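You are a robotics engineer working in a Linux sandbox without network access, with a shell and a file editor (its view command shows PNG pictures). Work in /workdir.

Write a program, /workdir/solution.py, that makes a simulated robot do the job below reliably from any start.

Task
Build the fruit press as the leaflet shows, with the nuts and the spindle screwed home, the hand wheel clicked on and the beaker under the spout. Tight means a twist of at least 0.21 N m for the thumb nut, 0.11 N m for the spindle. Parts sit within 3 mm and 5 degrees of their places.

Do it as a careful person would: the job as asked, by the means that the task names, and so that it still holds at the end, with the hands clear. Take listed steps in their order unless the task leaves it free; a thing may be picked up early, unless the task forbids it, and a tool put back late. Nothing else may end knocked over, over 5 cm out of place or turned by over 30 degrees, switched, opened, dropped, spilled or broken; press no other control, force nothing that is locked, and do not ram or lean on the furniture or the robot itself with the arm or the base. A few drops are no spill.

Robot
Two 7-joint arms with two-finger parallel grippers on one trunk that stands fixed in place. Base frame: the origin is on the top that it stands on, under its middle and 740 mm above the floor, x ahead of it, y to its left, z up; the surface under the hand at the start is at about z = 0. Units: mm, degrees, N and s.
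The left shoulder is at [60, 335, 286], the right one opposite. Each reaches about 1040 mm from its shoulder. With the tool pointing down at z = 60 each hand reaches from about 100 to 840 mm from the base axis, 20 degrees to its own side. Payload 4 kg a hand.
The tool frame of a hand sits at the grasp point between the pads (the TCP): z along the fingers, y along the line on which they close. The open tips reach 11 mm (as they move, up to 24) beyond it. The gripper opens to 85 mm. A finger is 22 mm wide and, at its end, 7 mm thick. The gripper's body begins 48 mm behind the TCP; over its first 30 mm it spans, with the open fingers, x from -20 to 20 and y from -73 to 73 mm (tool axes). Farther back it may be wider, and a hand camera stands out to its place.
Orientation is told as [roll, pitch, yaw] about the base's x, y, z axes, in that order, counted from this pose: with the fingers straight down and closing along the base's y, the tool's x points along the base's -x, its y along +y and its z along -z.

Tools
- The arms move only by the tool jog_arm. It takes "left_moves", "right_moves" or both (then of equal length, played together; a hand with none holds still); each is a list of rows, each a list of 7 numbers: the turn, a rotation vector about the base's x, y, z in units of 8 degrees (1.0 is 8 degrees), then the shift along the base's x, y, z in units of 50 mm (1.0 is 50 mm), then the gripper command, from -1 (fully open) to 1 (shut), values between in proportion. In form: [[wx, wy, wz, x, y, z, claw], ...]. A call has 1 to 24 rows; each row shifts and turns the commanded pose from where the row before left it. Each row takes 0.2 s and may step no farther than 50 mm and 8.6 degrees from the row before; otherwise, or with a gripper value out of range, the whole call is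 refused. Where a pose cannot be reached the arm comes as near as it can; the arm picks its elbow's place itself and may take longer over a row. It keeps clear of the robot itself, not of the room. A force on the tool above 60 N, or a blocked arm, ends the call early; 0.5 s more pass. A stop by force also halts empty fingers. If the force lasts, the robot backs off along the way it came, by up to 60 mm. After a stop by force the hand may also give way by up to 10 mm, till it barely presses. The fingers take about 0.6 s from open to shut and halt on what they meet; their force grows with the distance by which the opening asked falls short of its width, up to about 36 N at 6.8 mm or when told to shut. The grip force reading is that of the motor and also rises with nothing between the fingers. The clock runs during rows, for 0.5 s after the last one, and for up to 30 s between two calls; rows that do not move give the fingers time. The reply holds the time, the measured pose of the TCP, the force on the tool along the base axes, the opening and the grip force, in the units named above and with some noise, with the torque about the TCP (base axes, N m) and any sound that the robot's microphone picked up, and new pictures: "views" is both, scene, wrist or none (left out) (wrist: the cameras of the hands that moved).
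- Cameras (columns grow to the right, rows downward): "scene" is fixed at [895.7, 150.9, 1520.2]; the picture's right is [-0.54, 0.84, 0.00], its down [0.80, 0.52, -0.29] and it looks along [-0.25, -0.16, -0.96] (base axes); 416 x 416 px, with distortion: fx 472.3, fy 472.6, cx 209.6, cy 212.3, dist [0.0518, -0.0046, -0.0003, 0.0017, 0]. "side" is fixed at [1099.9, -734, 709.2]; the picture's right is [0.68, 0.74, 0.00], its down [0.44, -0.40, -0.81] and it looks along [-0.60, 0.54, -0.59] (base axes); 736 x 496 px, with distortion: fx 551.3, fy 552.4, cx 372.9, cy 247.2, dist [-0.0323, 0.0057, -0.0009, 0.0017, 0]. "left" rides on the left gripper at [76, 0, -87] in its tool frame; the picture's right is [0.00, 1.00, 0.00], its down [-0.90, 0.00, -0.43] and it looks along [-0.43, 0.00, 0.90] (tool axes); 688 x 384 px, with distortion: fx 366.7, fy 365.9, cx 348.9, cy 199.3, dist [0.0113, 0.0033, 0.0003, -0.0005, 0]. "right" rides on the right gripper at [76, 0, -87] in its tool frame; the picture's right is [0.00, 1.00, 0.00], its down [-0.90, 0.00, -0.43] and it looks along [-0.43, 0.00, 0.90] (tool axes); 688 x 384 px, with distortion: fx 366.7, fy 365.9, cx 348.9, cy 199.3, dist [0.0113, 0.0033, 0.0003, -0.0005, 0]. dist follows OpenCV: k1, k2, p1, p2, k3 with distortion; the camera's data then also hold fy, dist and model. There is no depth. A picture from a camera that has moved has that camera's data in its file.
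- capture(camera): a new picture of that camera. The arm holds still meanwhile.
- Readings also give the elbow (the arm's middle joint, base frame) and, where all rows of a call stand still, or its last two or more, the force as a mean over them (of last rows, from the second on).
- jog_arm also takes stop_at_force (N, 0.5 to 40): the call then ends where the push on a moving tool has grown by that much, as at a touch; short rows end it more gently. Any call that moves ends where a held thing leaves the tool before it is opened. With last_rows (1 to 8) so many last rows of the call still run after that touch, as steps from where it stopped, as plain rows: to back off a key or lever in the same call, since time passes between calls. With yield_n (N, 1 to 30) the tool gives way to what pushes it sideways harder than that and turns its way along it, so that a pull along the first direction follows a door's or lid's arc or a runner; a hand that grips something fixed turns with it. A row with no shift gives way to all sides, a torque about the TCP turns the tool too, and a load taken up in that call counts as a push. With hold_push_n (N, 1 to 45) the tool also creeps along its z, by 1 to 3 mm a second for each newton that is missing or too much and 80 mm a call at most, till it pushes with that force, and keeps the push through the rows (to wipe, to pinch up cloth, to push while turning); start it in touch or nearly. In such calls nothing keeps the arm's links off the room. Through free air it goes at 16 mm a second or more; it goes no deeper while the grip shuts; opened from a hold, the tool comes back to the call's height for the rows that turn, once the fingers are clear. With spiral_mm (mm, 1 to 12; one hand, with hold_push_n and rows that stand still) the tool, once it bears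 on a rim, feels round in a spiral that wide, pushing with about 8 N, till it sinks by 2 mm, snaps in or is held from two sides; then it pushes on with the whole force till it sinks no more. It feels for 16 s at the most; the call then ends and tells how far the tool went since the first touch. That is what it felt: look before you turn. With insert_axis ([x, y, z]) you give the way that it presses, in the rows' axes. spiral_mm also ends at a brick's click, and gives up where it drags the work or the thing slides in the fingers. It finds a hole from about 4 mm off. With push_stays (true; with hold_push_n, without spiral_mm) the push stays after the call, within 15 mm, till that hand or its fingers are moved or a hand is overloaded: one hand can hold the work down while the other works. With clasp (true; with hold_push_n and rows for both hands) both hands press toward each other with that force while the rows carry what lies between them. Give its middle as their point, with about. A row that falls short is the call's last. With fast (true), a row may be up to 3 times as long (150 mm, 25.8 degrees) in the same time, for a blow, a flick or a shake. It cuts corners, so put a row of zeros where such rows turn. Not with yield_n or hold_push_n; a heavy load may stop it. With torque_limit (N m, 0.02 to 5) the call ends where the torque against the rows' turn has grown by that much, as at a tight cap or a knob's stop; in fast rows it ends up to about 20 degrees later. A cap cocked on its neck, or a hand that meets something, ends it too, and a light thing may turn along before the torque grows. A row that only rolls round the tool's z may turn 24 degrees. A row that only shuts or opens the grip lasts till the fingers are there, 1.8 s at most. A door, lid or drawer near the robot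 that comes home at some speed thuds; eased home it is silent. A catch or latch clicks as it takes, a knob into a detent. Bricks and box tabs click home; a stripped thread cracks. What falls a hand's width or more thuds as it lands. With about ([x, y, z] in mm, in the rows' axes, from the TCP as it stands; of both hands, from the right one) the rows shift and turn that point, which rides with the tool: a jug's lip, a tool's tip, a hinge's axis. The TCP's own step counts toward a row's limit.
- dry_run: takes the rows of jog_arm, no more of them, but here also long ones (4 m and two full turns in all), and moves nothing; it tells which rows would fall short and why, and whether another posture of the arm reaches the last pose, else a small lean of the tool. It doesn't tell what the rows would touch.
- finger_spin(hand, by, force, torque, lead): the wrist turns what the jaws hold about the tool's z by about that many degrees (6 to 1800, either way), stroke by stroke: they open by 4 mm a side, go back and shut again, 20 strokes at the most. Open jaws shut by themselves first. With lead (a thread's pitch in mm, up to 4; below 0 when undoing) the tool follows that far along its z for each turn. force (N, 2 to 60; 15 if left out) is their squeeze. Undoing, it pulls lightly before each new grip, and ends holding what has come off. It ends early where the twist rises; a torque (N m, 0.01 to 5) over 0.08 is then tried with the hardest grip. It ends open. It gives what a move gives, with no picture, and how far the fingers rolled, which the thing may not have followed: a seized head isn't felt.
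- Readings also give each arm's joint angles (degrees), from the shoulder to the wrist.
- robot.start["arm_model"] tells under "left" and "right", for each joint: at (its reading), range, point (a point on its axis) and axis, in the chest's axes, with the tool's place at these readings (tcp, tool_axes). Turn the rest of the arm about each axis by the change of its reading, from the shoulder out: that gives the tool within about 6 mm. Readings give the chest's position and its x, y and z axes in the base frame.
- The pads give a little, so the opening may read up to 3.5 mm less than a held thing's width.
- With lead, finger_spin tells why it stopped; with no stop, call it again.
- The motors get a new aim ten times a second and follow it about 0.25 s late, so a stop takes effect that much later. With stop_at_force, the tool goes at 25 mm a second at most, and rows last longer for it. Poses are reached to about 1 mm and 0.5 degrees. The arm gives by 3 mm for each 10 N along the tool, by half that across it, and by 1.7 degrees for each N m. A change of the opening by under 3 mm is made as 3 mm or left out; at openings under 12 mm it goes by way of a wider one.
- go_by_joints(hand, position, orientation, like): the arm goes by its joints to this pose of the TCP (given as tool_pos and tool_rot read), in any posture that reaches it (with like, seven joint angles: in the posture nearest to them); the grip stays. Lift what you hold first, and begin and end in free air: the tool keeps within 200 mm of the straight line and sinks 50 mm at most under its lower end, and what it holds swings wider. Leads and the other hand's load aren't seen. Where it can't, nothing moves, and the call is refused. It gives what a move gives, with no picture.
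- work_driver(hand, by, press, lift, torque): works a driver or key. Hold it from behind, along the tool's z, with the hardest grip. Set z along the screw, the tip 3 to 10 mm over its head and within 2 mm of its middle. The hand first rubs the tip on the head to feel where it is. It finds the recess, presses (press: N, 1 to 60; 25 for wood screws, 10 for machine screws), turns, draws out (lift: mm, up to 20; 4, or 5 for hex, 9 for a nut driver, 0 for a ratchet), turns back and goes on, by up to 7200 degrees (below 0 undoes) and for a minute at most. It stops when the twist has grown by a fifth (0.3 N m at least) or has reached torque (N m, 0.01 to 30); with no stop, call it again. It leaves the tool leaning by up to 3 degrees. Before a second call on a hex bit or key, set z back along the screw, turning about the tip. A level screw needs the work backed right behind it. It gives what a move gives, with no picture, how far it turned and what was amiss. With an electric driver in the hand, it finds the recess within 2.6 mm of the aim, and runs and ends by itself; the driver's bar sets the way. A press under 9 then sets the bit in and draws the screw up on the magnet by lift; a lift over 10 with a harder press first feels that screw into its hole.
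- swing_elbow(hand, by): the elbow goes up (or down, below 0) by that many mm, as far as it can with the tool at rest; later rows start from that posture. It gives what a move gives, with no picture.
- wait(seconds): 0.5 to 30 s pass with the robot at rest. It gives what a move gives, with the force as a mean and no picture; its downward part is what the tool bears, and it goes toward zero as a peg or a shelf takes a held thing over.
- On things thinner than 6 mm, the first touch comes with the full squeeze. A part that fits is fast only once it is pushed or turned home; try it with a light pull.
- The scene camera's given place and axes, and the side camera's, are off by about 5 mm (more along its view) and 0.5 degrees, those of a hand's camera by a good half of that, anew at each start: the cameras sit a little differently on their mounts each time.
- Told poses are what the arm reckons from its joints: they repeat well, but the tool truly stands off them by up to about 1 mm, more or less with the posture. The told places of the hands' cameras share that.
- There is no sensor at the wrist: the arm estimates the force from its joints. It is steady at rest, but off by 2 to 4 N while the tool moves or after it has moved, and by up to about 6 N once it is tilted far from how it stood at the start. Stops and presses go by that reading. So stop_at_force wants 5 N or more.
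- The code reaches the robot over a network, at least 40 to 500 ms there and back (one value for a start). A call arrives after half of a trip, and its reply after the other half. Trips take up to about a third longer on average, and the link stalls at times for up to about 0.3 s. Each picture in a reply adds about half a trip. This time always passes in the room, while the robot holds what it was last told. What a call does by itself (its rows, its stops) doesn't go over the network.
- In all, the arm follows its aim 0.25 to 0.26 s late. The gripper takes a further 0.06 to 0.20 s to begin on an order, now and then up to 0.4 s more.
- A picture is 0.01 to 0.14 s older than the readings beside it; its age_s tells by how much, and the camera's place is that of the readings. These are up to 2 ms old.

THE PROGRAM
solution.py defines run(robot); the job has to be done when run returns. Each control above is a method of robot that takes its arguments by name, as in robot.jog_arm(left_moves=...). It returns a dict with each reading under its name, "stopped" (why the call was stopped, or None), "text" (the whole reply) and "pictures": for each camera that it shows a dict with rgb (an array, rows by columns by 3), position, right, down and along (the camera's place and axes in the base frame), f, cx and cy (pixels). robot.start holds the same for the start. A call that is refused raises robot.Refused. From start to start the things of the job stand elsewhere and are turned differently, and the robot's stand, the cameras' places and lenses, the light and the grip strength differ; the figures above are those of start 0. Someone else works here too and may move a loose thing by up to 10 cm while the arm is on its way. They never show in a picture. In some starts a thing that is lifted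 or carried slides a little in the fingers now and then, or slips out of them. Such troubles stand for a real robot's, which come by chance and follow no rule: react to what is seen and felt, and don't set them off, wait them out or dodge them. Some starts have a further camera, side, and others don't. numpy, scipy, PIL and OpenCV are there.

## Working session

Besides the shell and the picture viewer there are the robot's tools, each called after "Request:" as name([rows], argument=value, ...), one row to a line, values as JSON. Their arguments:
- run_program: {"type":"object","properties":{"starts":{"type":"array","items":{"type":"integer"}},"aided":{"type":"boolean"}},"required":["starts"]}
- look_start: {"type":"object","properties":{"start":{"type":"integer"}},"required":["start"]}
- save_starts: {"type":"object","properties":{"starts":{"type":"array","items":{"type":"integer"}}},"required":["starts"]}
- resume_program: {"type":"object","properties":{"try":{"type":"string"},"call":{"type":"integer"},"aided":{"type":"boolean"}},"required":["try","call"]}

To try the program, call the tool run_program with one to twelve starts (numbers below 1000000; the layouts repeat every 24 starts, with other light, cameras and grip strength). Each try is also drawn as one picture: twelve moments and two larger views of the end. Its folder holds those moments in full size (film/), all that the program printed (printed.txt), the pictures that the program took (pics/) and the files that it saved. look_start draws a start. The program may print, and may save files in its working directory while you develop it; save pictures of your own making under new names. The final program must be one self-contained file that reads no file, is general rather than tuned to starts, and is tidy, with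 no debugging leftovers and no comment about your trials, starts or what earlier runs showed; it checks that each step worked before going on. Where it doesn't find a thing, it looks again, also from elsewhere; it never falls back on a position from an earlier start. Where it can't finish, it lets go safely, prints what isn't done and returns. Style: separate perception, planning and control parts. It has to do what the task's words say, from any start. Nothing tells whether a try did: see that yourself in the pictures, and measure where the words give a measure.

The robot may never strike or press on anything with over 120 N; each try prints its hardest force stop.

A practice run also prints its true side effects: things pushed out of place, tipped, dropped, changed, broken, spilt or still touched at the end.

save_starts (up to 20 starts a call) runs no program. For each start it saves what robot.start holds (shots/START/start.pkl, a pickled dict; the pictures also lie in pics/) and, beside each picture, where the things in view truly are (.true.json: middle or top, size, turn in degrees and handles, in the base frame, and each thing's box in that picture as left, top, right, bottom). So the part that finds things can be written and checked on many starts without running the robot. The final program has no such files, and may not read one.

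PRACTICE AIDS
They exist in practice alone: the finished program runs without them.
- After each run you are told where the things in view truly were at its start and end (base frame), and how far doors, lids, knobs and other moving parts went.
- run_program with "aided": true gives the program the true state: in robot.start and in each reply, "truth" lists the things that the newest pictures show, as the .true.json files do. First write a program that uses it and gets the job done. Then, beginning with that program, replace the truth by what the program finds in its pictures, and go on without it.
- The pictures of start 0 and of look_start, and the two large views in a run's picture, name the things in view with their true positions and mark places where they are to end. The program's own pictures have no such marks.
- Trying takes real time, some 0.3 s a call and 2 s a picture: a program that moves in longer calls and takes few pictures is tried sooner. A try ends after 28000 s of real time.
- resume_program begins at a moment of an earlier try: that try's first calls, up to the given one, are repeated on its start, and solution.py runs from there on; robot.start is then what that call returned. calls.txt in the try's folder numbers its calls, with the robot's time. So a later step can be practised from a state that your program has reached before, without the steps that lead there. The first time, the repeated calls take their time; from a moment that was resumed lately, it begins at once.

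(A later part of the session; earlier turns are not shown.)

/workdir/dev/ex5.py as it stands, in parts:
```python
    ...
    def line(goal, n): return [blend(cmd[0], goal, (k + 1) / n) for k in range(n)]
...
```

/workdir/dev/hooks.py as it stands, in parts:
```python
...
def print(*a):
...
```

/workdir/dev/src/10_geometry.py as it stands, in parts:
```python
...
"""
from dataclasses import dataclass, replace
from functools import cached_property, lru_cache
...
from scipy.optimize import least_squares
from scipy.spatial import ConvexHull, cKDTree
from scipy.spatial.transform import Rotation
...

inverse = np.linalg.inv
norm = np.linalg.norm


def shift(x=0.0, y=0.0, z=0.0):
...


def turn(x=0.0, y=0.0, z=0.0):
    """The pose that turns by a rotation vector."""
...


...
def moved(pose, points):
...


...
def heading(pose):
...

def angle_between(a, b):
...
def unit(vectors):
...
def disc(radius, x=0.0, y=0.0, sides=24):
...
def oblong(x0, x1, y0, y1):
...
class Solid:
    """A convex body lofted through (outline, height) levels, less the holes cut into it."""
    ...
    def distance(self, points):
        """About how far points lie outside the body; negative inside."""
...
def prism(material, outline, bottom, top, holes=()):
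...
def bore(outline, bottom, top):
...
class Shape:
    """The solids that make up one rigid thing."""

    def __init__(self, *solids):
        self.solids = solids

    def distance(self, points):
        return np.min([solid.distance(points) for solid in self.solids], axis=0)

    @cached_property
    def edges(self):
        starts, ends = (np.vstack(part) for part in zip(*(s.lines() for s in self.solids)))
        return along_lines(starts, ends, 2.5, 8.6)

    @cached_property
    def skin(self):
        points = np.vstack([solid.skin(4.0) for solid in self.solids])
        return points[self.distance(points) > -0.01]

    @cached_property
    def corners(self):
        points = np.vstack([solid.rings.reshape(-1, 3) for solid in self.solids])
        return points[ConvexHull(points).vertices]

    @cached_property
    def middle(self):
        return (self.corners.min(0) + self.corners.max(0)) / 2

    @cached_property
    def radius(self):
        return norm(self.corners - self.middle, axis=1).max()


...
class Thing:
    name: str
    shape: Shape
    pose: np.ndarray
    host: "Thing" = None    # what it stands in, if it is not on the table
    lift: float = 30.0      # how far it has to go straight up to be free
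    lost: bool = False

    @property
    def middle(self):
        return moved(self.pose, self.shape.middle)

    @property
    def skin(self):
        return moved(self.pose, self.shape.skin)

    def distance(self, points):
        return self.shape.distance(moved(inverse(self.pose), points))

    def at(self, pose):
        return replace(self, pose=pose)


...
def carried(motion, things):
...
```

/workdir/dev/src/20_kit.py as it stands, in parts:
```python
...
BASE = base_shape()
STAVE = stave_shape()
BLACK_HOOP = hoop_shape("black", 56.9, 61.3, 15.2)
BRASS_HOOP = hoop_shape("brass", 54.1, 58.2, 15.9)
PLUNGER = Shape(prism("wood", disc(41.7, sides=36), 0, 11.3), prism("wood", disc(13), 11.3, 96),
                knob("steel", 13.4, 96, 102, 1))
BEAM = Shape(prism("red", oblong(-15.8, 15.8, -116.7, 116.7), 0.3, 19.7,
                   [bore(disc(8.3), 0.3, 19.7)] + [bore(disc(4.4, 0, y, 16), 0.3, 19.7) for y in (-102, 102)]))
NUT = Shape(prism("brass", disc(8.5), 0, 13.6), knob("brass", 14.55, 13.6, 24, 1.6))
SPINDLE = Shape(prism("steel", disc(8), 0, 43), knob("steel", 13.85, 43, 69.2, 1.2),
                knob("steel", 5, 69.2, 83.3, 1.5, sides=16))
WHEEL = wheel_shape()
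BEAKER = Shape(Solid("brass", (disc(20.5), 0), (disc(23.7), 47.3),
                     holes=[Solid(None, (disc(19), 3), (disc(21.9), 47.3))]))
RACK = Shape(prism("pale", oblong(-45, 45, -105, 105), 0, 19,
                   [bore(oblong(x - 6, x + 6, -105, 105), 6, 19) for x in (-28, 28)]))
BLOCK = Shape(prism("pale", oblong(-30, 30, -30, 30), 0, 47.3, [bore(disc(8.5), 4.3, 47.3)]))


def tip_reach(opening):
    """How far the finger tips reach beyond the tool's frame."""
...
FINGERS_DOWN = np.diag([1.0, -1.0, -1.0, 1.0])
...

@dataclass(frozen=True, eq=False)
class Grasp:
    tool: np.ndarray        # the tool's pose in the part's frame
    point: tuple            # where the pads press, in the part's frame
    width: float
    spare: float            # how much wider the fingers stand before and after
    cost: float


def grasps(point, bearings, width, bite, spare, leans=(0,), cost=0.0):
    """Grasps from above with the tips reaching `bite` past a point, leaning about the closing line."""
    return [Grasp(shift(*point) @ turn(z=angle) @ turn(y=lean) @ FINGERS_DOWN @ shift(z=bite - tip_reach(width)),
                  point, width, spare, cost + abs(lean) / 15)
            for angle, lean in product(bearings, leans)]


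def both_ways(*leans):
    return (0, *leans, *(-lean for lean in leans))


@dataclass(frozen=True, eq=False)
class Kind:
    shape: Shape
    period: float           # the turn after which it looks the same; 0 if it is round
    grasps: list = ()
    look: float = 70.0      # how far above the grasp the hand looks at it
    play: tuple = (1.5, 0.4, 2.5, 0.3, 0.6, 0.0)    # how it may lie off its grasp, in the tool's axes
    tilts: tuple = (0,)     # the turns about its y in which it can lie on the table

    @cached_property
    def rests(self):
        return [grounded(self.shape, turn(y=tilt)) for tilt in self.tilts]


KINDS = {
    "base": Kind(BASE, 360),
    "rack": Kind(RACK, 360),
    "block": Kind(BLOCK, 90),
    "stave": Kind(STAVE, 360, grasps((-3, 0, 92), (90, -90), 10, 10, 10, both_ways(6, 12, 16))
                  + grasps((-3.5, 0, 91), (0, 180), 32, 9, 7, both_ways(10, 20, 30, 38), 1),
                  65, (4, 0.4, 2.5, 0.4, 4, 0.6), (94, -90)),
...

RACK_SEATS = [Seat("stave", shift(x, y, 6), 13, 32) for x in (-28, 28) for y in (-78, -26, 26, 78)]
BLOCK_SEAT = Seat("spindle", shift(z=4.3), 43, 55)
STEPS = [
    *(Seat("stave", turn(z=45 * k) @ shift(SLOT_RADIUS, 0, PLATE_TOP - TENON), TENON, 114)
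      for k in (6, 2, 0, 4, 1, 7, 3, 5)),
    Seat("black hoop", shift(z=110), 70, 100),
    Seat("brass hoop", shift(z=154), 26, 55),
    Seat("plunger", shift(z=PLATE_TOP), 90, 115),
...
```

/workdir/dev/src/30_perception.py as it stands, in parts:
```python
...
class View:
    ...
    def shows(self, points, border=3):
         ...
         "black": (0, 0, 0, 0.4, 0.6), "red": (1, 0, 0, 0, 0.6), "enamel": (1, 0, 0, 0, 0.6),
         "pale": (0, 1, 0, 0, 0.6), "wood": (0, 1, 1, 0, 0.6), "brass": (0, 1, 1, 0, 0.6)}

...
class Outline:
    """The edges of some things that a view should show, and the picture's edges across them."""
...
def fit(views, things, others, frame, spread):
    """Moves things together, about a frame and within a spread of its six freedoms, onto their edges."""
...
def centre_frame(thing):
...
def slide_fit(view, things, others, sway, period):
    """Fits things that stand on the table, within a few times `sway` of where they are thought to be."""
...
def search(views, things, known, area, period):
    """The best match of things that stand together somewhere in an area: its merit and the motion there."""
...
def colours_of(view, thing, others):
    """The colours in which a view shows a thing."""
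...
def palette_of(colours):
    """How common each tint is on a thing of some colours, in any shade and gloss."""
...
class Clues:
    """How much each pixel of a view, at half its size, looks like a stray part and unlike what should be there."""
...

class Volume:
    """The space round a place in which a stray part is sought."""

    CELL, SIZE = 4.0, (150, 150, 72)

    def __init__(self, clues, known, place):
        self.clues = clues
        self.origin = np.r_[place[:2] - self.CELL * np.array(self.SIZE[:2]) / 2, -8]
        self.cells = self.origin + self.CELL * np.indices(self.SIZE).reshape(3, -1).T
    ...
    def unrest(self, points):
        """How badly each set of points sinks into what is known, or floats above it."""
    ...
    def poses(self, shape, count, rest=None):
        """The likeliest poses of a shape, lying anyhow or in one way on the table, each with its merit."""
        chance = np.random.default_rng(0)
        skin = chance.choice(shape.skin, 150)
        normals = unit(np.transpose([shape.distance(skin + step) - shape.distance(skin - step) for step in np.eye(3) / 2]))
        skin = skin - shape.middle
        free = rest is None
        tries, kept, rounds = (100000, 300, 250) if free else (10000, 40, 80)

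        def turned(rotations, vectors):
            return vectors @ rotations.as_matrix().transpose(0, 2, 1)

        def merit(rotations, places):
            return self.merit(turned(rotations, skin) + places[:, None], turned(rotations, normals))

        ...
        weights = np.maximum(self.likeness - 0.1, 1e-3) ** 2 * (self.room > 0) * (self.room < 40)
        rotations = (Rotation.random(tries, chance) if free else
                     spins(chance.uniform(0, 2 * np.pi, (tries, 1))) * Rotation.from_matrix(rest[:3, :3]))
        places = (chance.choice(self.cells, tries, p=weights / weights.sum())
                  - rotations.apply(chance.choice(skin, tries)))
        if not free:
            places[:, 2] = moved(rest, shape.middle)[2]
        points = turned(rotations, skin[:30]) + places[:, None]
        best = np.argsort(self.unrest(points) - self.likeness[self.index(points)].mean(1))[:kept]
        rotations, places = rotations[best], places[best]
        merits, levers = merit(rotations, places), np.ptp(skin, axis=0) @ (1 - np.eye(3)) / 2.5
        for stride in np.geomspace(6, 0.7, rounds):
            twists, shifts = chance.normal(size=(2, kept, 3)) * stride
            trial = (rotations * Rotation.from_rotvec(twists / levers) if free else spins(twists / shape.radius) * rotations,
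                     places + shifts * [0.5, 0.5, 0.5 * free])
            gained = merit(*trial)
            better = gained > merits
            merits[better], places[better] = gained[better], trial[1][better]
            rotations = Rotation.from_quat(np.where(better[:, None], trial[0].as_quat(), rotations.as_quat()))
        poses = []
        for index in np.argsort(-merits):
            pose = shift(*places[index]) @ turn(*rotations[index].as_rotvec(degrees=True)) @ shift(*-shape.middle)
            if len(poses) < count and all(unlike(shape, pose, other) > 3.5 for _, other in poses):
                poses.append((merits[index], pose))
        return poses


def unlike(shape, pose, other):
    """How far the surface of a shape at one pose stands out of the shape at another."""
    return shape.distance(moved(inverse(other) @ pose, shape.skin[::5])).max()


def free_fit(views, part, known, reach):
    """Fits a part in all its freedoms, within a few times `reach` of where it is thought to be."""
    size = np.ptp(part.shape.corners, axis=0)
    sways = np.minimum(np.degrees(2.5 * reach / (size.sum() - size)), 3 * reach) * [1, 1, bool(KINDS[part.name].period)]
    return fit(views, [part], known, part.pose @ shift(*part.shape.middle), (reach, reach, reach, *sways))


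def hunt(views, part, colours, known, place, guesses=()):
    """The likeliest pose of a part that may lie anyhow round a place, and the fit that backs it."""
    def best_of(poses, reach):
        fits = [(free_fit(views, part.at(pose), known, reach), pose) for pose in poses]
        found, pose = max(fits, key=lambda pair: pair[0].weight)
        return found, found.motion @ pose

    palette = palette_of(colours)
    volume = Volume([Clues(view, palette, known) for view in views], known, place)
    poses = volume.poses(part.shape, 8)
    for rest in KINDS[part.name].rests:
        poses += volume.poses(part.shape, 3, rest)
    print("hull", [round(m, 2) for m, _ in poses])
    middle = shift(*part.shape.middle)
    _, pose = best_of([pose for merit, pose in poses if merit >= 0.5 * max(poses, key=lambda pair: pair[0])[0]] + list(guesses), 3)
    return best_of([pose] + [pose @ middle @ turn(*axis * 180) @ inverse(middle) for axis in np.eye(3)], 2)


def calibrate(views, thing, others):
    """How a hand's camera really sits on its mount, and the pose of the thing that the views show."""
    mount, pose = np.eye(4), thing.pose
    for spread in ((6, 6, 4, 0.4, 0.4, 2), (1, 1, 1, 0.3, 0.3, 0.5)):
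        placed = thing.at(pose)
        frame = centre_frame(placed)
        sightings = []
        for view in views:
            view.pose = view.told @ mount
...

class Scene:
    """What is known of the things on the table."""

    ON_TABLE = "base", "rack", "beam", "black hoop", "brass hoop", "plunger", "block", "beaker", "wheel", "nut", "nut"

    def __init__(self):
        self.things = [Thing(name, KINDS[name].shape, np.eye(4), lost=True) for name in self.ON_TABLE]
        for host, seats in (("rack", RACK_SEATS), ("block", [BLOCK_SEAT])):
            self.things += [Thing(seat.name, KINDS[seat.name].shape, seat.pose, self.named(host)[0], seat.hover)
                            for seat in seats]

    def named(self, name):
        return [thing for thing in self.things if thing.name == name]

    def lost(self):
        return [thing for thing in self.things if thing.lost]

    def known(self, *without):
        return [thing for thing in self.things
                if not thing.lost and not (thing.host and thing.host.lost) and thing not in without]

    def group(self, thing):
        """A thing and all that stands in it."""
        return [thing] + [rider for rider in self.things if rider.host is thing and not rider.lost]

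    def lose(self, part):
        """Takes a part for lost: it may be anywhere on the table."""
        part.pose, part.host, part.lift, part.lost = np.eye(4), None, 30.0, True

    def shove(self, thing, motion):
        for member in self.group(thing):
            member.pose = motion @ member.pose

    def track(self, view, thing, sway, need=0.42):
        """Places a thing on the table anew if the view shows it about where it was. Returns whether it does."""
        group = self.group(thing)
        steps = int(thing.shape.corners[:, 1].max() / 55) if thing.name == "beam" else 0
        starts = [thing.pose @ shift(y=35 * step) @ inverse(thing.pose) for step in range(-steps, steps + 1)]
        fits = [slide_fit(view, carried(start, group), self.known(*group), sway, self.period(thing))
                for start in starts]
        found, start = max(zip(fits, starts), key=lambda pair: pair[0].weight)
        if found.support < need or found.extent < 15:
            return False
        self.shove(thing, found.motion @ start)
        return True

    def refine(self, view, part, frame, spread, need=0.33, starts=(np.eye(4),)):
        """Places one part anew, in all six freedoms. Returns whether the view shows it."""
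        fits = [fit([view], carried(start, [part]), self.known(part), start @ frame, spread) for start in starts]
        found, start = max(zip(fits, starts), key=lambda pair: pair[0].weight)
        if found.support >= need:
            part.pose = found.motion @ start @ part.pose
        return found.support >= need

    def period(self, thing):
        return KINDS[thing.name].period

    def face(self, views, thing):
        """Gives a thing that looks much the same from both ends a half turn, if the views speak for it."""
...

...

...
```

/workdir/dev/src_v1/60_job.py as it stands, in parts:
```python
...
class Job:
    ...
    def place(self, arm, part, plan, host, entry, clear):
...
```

View /workdir/tmp/a.png

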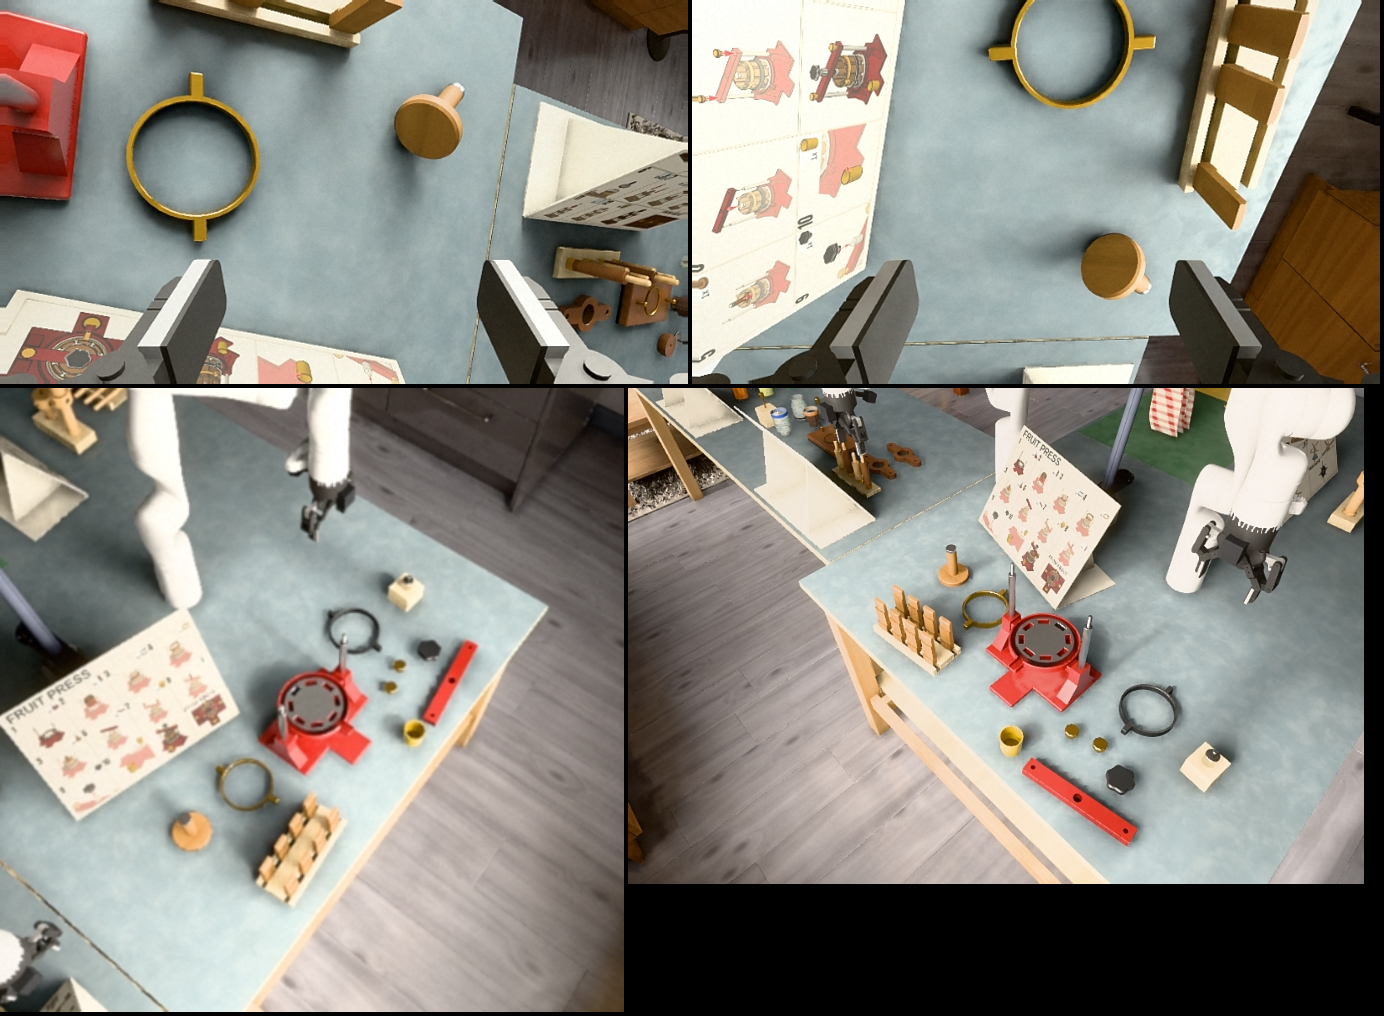

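```bash
cd /workdir/dev; cp -r src src_v2; python3 - <<'EOF'
s=open('src/10_geometry.py').read()
s=s.replace("from scipy.spatial import ConvexHull, cKDTree","from scipy.spatial import ConvexHull, cKDTree")
s=s.replace('''inverse = np.linalg.inv
norm = np.linalg.norm
''','''inverse = np.linalg.inv
norm = np.linalg.norm
UP, DOWN = np.array([0.0, 0.0, 1.0]), np.array([0.0, 0.0, -1.0])
''')
s=s.replace('''    @cached_property
    def radius(self):
        return norm(self.corners - self.middle, axis=1).max()


def grounded(shape, pose):
    """A pose lowered until the shape touches the table."""
    return shift(z=-moved(pose, shape.corners)[:, 2].min()) @ pose
''','''    @cached_property
    def size(self):
        return np.ptp(self.corners, axis=0)

    @cached_property
    def radius(self):
        return norm(self.corners - self.middle, axis=1).max()

    def normals(self, points):
        return unit(np.transpose([self.distance(points + step) - self.distance(points - step) for step in np.eye(3) / 2]))

    def lying(self, tilt):
        """The pose in which it touches the table, tilted about its y, with its middle over the origin."""
        pose = turn(y=tilt) @ shift(*-self.middle)
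        return shift(z=-moved(pose, self.corners)[:, 2].min()) @ pose

    def flipped(self, pose, axis):
        return pose @ shift(*self.middle) @ turn(*180 * np.eye(3)[axis]) @ shift(*-self.middle)

    def unlike(self, pose, other):
        """How far its surface at one pose stands out of its body at another."""
        return self.distance(moved(inverse(other) @ pose, self.skin[::5])).max()
''')
s=s.replace('''    lost: bool = False

''','''    lost: bool = False
    sought: bool = False    # since it was lost

    @property
    def tilt(self):
        return angle_between(self.pose[:3, 2], UP)

    @property
    def fallen(self):
        return self.tilt > 6

''')
open('src/10_geometry.py','w').write(s)

s=open('src/20_kit.py').read()
s=s.replace('prism("steel", disc(8), 0, 43)','prism("steel", disc(7.3), 0.5, 43)')
s=s.replace('''[bore(disc(8.5), 4.3, 47.3)]))
''','''[bore(disc(8.5), 4.3, 47.3)]))
LEAFLET = Shape(Solid("paper", (oblong(-4, 0, -213, 213), 0), (oblong(-165, -161, -213, 213), 252)))
''')
a=s.index('@dataclass(frozen=True, eq=False)\nclass Grasp'); b=s.index('RACK_SEATS =')
s=s[:a]+'''@dataclass(frozen=True, eq=False)
class Grasp:
    tool: np.ndarray        # the tool's pose in the part's frame
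    point: tuple            # where the pads press, in the part's frame
    width: float
    spare: float            # how much wider the fingers stand before and after
    cost: float
    play: tuple             # how far the part may lie off, in the six freedoms of the tool
    back: tuple = (0, 0, 1)     # the way by which the hand comes and goes, in the part's frame


def grasps(point, bearings, width, bite, spare, leans=(0,), cost=0.0, play=(1.5, 0.4, 2.5, 0.3, 0.6, 0.0)):
    """Grasps from above with the tips reaching `bite` past a point, leaning about the closing line."""
    return [Grasp(shift(*point) @ turn(z=angle) @ turn(y=lean) @ FINGERS_DOWN @ shift(z=bite - tip_reach(width)),
                  point, width, spare, cost + abs(lean) / 15, play)
            for angle, lean in product(bearings, leans)]


def both_ways(*leans):
    return (0, *leans, *(-lean for lean in leans))


@dataclass(frozen=True)
class Handle:
    """A straight stretch of a part by which it can be pinched however it lies."""
    start: tuple
    end: tuple
    width: float
    across: tuple = None    # the line on which the fingers close; None if the stretch is round


def shaft(bottom, top, width):
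    return Handle((0, 0, bottom), (0, 0, top), width)


@dataclass(frozen=True, eq=False)
class Kind:
    shape: Shape
    period: float           # the turn after which it looks the same; 0 if it is round
    grasps: list = ()       # by which it is brought to its place
    handles: list = ()
    tilts: tuple = (0,)     # the turns about its y under which it lies still on the table
    topples: tuple = ()     # further tilts at which it may be let go, each with the one that it falls to
    look: float = 70.0      # how far back from the grasp the hand looks at it
    reversible: bool = False    # whether it is the same upside down


def hoop_kind(shape, wall, thickness):
    lug = wall + thickness / 2
    rim = [turn(z=angle)[:3, 0] for angle in (45, 90, 135, 225, 270, 315)]
    return Kind(shape, 180, grasps((-lug - 14.7, 0, 10), (0,), 12, 6, 14, (-6, -12), play=(2, 0.4, 3, 0.5, 4, 0.6)),
                [Handle((side * (lug + 4), 0, 7.6), (side * (lug + 20), 0, 7.6), 12, (0, 1, 0)) for side in (-1, 1)]
                + [Handle(out * wall + UP, out * wall + 14 * UP, thickness, out) for out in rim],
                look=130, reversible=True)


STAVE_PLAY = 4, 0.4, 2.5, 0.4, 4, 0.6
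KINDS = {
    "base": Kind(BASE, 360),
    "rack": Kind(RACK, 360),
    "block": Kind(BLOCK, 90),
    "stave": Kind(STAVE, 360, grasps((-3, 0, 92), (90, -90), 10, 10, 10, both_ways(6, 12, 16), 0, STAVE_PLAY)
                  + grasps((-3.5, 0, 91), (0, 180), 32, 9, 7, both_ways(10, 20, 30, 38), 1, STAVE_PLAY),
                  [Handle((-2, 0, 18), (-4, 0, 99), 32, (0, 1, 0)), Handle((-3.1, 0, 80), (-3.1, 0, 99), 10, (1, 0, 0)),
                   Handle((-1.6, 0, 36), (-1.6, 0, 76), 13, (1, 0, 0))], (94, -90), look=65),
    "black hoop": hoop_kind(BLACK_HOOP, 59.1, 4.4),
    "brass hoop": hoop_kind(BRASS_HOOP, 56.2, 4.1),
    "plunger": Kind(PLUNGER, 0, grasps((0, 0, 88), (0,), 26, 10, 12, both_ways(10, 20, 30)),
                    [shaft(25, 100, 26)], (0, 108)),
    "beam": Kind(BEAM, 180, grasps((0, 0, 12), (90,), 32, 6, 14, both_ways(8, 16, 24), play=(3, 0.4, 2.5, 0.3, 2, 0.5)),
                 [Handle((0, -70, 10), (0, 70, 10), 32, (1, 0, 0))]
                 + [Handle((x, -70, 10), (x, 70, 10), 19.5, (0, 0, 1)) for x in (-11, 11)],
                 topples=((45, 0), (-45, 0)), look=150, reversible=True),
    "nut": Kind(NUT, 0, grasps((0, 0, 18), (0,), 29.5, 12, 12), [shaft(14, 23, 29.5), shaft(0.5, 13, 17)],
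                (0, 66, 90, 180)),
    "spindle": Kind(SPINDLE, 0, grasps((0, 0, 56), (0,), 28, 8, 12), [shaft(44, 68, 28), shaft(70, 82, 10)], (83, 90)),
    "wheel": Kind(WHEEL, 60, grasps((0, 0, 22), (0,), 57.5, 13, 14, play=(1.5, 0.4, 2.5, 0.3, 0.6, 2)),
                  [shaft(19, 27.5, 57.5), shaft(0.5, 18, 24)], (0, 48, 180), ((78, 48),)),
    "beaker": Kind(BEAKER, 0, grasps((4, 0, 37), (0,), 45, 10, 12, (13, 17, 21, 25)), [shaft(12, 42, 44)], (0, 86, 180)),
}


@dataclass(frozen=True, eq=False)
class Seat:
    name: str               # of the part that belongs there
    pose: np.ndarray        # in the frame of its host
    entry: float            # how far above the seat the part first meets its host
    hover: float            # and how far above it the part is checked before it goes down
    period: float = 0.0     # the turn after which it takes the part as well, if that is not the part's own
    aside: float = 0.0      # from how far along the host's x it is slid in
    pitch: float = 0.0      # of its thread
    thread: float = 0.0     # the length that is screwed in
    torque: float = 0.0     # asked for at the end, in N m
    clicks: bool = False


'''+s[b:]
s=s.replace('shift(x, y, 6), 13, 32)','shift(x, y, 6), 13, 32, 180)')
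s=s.replace('''BLOCK_SEAT = Seat("spindle", shift(z=4.3), 43, 55)
''','''HOLDERS = {"rack": RACK_SEATS, "block": [Seat("spindle", shift(z=4.3), 43, 55)]}
''').replace('RACK_SEATS = [Seat("stave", shift(x, y, 6), 13, 32, 180) for x in (-28, 28) for y in (-78, -26, 26, 78)]\nHOLDERS = {"rack": RACK_SEATS, "block"','HOLDERS = {"rack": [Seat("stave", shift(x, y, 6), 13, 32, 180) for x in (-28, 28) for y in (-78, -26, 26, 78)],\n           "block"')
open('src/20_kit.py','w').write(s)

s=open('src/30_perception.py').read()
s=s.replace('"pale": (0, 1, 0, 0, 0.6), "wood"','"pale": (0, 1, 0, 0, 0.6), "paper": (0, 1, 0, 0, 0.6),\n         "wood"')
s=s.replace('''        normals = unit(np.transpose([shape.distance(skin + step) - shape.distance(skin - step) for step in np.eye(3) / 2]))
        skin = skin - shape.middle
''','''        normals, skin = shape.normals(skin), skin - shape.middle
''')
s=s.replace('''        best = np.argsort(self.unrest(points) - self.likeness[self.index(points)].mean(1))[:kept]
''','''        best = scattered(self.likeness[self.index(points)].mean(1) - self.unrest(points), places, kept // 4)[:kept]
''')
s=s.replace("np.ptp(skin, axis=0) @ (1 - np.eye(3)) / 2.5","(shape.size.sum() - shape.size) / 2.5")
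s=s.replace('''        for index in np.argsort(-merits):
            pose''','''        for index in scattered(merits, places, kept // 8):
            pose''')
s=s.replace("all(unlike(shape, pose, other) > 3.5","all(shape.unlike(pose, other) > 3.5")
s=s.replace('''class Volume:''','''def scattered(merits, places, crowd):
    """The indices of some places, best first, with at most a crowd of them from any one patch of the table."""
    patches, order = Counter(), []
    for index in np.argsort(-merits)[:20000]:
        patch = tuple(places[index, :2] // 70)
        patches[patch] += 1
        if patches[patch] <= crowd:
            order.append(index)
    return order


class Volume:''')
a=s.index('def unlike('); b=s.index('def calibrate(views')
s=s[:a]+'''def free_fit(views, part, known, reach):
    """Fits a part in all its freedoms, within a few times `reach` of where it is thought to be."""
    sways = np.minimum(np.degrees(2.5 * reach / (part.shape.size.sum() - part.shape.size)), 3 * reach)
    sways[2] *= bool(KINDS[part.name].period)
    return fit(views, [part], known, part.pose @ shift(*part.shape.middle), (reach, reach, reach, *sways))


def hunt(views, part, colours, known, place, guesses):
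    """The likeliest pose of a part that may lie anyhow round a place, and how much edge speaks for it."""
    shape, palette = part.shape, palette_of(colours)
    volume = Volume([Clues(view, palette, known) for view in views], known, place)
    chance_support = 0.25 if shape.solids[0].material == "steel" else 0.36

    def fitted(pose, reach):
        found = free_fit(views, part.at(pose), known, reach)
        pose = found.motion @ pose
        return (found.support - volume.unrest(moved(pose, shape.skin)) - chance_support) * found.extent, pose

    poses = volume.poses(shape, 10)
    for tilt in KINDS[part.name].tilts:
        poses += volume.poses(shape, 3, shape.lying(tilt))
    top = max(merit for merit, _ in poses)
    starts = [pose for merit, pose in poses if merit >= min(0.3 * top, top)] + guesses
    _, pose = max((fitted(pose, 3) for pose in starts), key=lambda pair: pair[0])
    middle = shift(*moved(pose, shape.middle))
    starts = [shape.flipped(pose, axis) for axis in range(3)]
    starts += [middle @ turn(z=angle) @ inverse(middle) @ pose for angle in range(0, 360, 45 if shape.radius < 40 else 360)]
    return max((fitted(pose, 2) for pose in starts), key=lambda pair: pair[0])


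'''+s[b:]
a=s.index('class Scene:')
s=s[:a]+'''class Scene:
    """What is known of the things on the table."""

    ON_TABLE = "base", "rack", "beam", "black hoop", "brass hoop", "plunger", "block", "beaker", "wheel", "nut", "nut"

    def __init__(self):
        self.things = [Thing(name, KINDS[name].shape, np.eye(4), lost=True) for name in self.ON_TABLE]
        self.things += [Thing(seat.name, KINDS[seat.name].shape, seat.pose, self.named(host), seat.hover)
                        for host, seats in HOLDERS.items() for seat in seats]
        self.base = self.named("base")
        self.fixtures = []
        self.colours = defaultdict(list)    # in which each kind of part has lately been seen
        self.ground = []                    # points at which things have stood, and so of the table

    def named(self, name):
        return next(thing for thing in self.things if thing.name == name)

    def lost(self):
        return [thing for thing in self.things if thing.lost]

    def known(self, *without):
        return [thing for thing in self.things + self.fixtures
                if not thing.lost and not (thing.host and thing.host.lost) and thing not in without]

    def group(self, thing):
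        """A thing and all that stands in it."""
        return [thing] + [rider for rider in self.things if rider.host is thing]

    def lose(self, thing):
        thing.host, thing.lift, thing.lost, thing.sought = None, 30.0, True, False

    def shove(self, thing, motion):
        for member in self.group(thing):
            member.pose = motion @ member.pose

    def period(self, thing):
        return 360 if thing.fallen else KINDS[thing.name].period

    def note_colours(self, view, things):
        for part in {thing.name: thing for thing in things if KINDS[thing.name].grasps}.values():
            colours = colours_of(view, part, self.known(part))
            if len(colours) > 10:
                self.colours[part.name] = self.colours[part.name][-7:] + [colours]

    def track(self, view, thing, sway, need=0.42):
        """Places a thing on the table anew if the view shows it about where it was. Returns whether it does."""
        group = self.group(thing)
        slender = int(thing.shape.size[1] / thing.shape.size[0] / 3) * (not thing.fallen)
        starts = [thing.pose @ shift(y=35 * step) @ inverse(thing.pose) for step in range(-slender, slender + 1)]
        fits = [slide_fit(view, carried(start, group), self.known(*group), sway, self.period(thing))
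                for start in starts]
        found, start = max(zip(fits, starts), key=lambda pair: pair[0].weight)
        if found.support < need * (0.6 if thing.shape.solids[0].material == "steel" else 1) or found.extent < 15:
            return False
        self.shove(thing, found.motion @ start)
        self.note_colours(view, [thing])
        return True

    def refine(self, view, part, frame, spread, need=0.33, starts=(np.eye(4),)):
        """Places one part anew, in all six freedoms. Returns whether the view shows it."""
        fits = [fit([view], carried(start, [part]), self.known(part), start @ frame, spread) for start in starts]
        found, start = max(zip(fits, starts), key=lambda pair: pair[0].weight)
        if found.support < need:
            return False
        part.pose = found.motion @ start @ part.pose
        self.note_colours(view, [part])
        return True

    def face(self, views, thing):
        """Gives a thing that looks much the same from both ends a half turn, if the views speak for it."""
        group = self.group(thing)
        half_turn = thing.pose @ turn(z=180) @ inverse(thing.pose)
        both = [[slide_fit(view, carried(start, group), self.known(*group), 4, 360) for view in views]
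                for start in (np.eye(4), half_turn)]
        ahead, behind = (sum(found.weight for found in fits) for fits in both)
        if behind > ahead:
            self.shove(thing, max(both[1], key=lambda found: found.weight).motion @ half_turn)

    def find(self, views, thing):
        """Looks all over the table for a lost thing that stands on it."""
        x, y = self.base.middle[:2]
        area = (150, 900, -700, 700) if self.base.lost else (x - 540, x + 540, y - 540, y + 540)
        upright = inverse(thing.pose)
        merit, motion = search(views, carried(upright, self.group(thing)), self.known(), area, KINDS[thing.name].period)
        print("find", thing.name, round(merit, 2), None if motion is None else motion[:2, 3].round())
        if merit > 0.5:
            self.shove(thing, motion @ upright)
            thing.lost = False
            if self.period(thing) == 360:
                self.face(views, thing)
            self.ground += list(moved(thing.pose, thing.shape.corners)[:, :2])
            for view in views * (thing is not self.base):
                self.note_colours(view, self.group(thing))

    def find_leaflet(self, views):
        """Looks for the leaflet, which stands somewhere behind the press."""
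        x, y, _ = moved(self.base.pose, [-190, -200, 0])
        leaflet = Thing("leaflet", LEAFLET, turn(z=heading(self.base.pose) - 35))
        merit, motion = search(views, [leaflet], [self.base], (x - 350, x + 350, y - 350, y + 350), 70)
        print("find leaflet", round(merit, 2), None if motion is None else (inverse(self.base.pose) @ motion)[:2, 3].round())
        if merit > 0.45:
            self.fixtures = carried(motion, [leaflet])

    def hunt(self, views, part, place):
        """Looks round a place for a lost part that may lie anyhow."""
        seats = [(self.base, seat) for seat in STEPS]
        seats += [(self.named(name), seat) for name in HOLDERS for seat in HOLDERS[name]]
        guesses = [part.pose] + [host.pose @ seat.pose for host, seat in seats if seat.name == part.name]
        guesses = [pose for pose in guesses if norm(pose[:2, 3] - place[:2]) < 120]
        merit, pose = hunt(views, part, np.vstack(self.colours[part.name]), self.known(), place, guesses)
        print("hunt", part.name, round(merit), part.at(pose).middle.round(), round(part.at(pose).tilt))
        if merit < 12:
            return
        kind = KINDS[part.name]
        part.pose, part.lost = part.shape.flipped(pose, 0) if kind.reversible and pose[2, 2] < 0 else pose, False
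        if 0 in kind.tilts and abs(part.pose[2, 3]) < 3.5 and np.radians(part.tilt) * part.shape.radius < 3:
            part.pose = centre_frame(part) @ shift(z=-part.middle[2])

    def check(self, views):
        """Takes all things for lost that the views should show where they were, and do not."""
        for thing in self.known(*self.fixtures):
            group = self.group(thing)
            showing = [view for view in views if Outline(view, group, self.known(*group), 1).weights.sum() > 15
                       and view.shows(moved(thing.pose, thing.shape.corners)).all()]
            showing.sort(key=lambda view: norm(view.pose[:3, 3] - thing.middle))
            if showing and not thing.host and not any(self.track(view, thing, 4) for view in showing):
                self.lose(thing)

    def check_staves(self, views):
        """Takes the staves for lost that no longer stand in their slots."""
        for stave in self.known():
            if stave.name == "stave" and stave.host:
                found = free_fit(views, stave, self.known(stave), 1)
                if found.extent > 80 and (found.support < 0.42 or STAVE.unlike(found.motion @ stave.pose, stave.pose) > 5):
                    self.lose(stave)
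'''
open('src/30_perception.py','w').write(s)
s=open('src/10_geometry.py').read()
s=s.replace("from dataclasses import","from collections import Counter, defaultdict\nfrom dataclasses import")
open('src/10_geometry.py','w').write(s)
EOF
grep -n "RACK_SEATS\|HOLDERS" src/*.py
```

```text
src/20_kit.py:210:HOLDERS = {"rack": [Seat("stave", shift(x, y, 6), 13, 32, 180) for x in (-28, 28) for y in (-78, -26, 26, 78)],
src/30_perception.py:562:                        for host, seats in HOLDERS.items() for seat in seats]
src/30_perception.py:660:        seats += [(self.named(name), seat) for name in HOLDERS for seat in HOLDERS[name]]
src/60_job.py:265:        places = {"stave": [(self.rack, seat) for seat in RACK_SEATS], "spindle": [(self.block, BLOCK_SEAT)]}.get(
```

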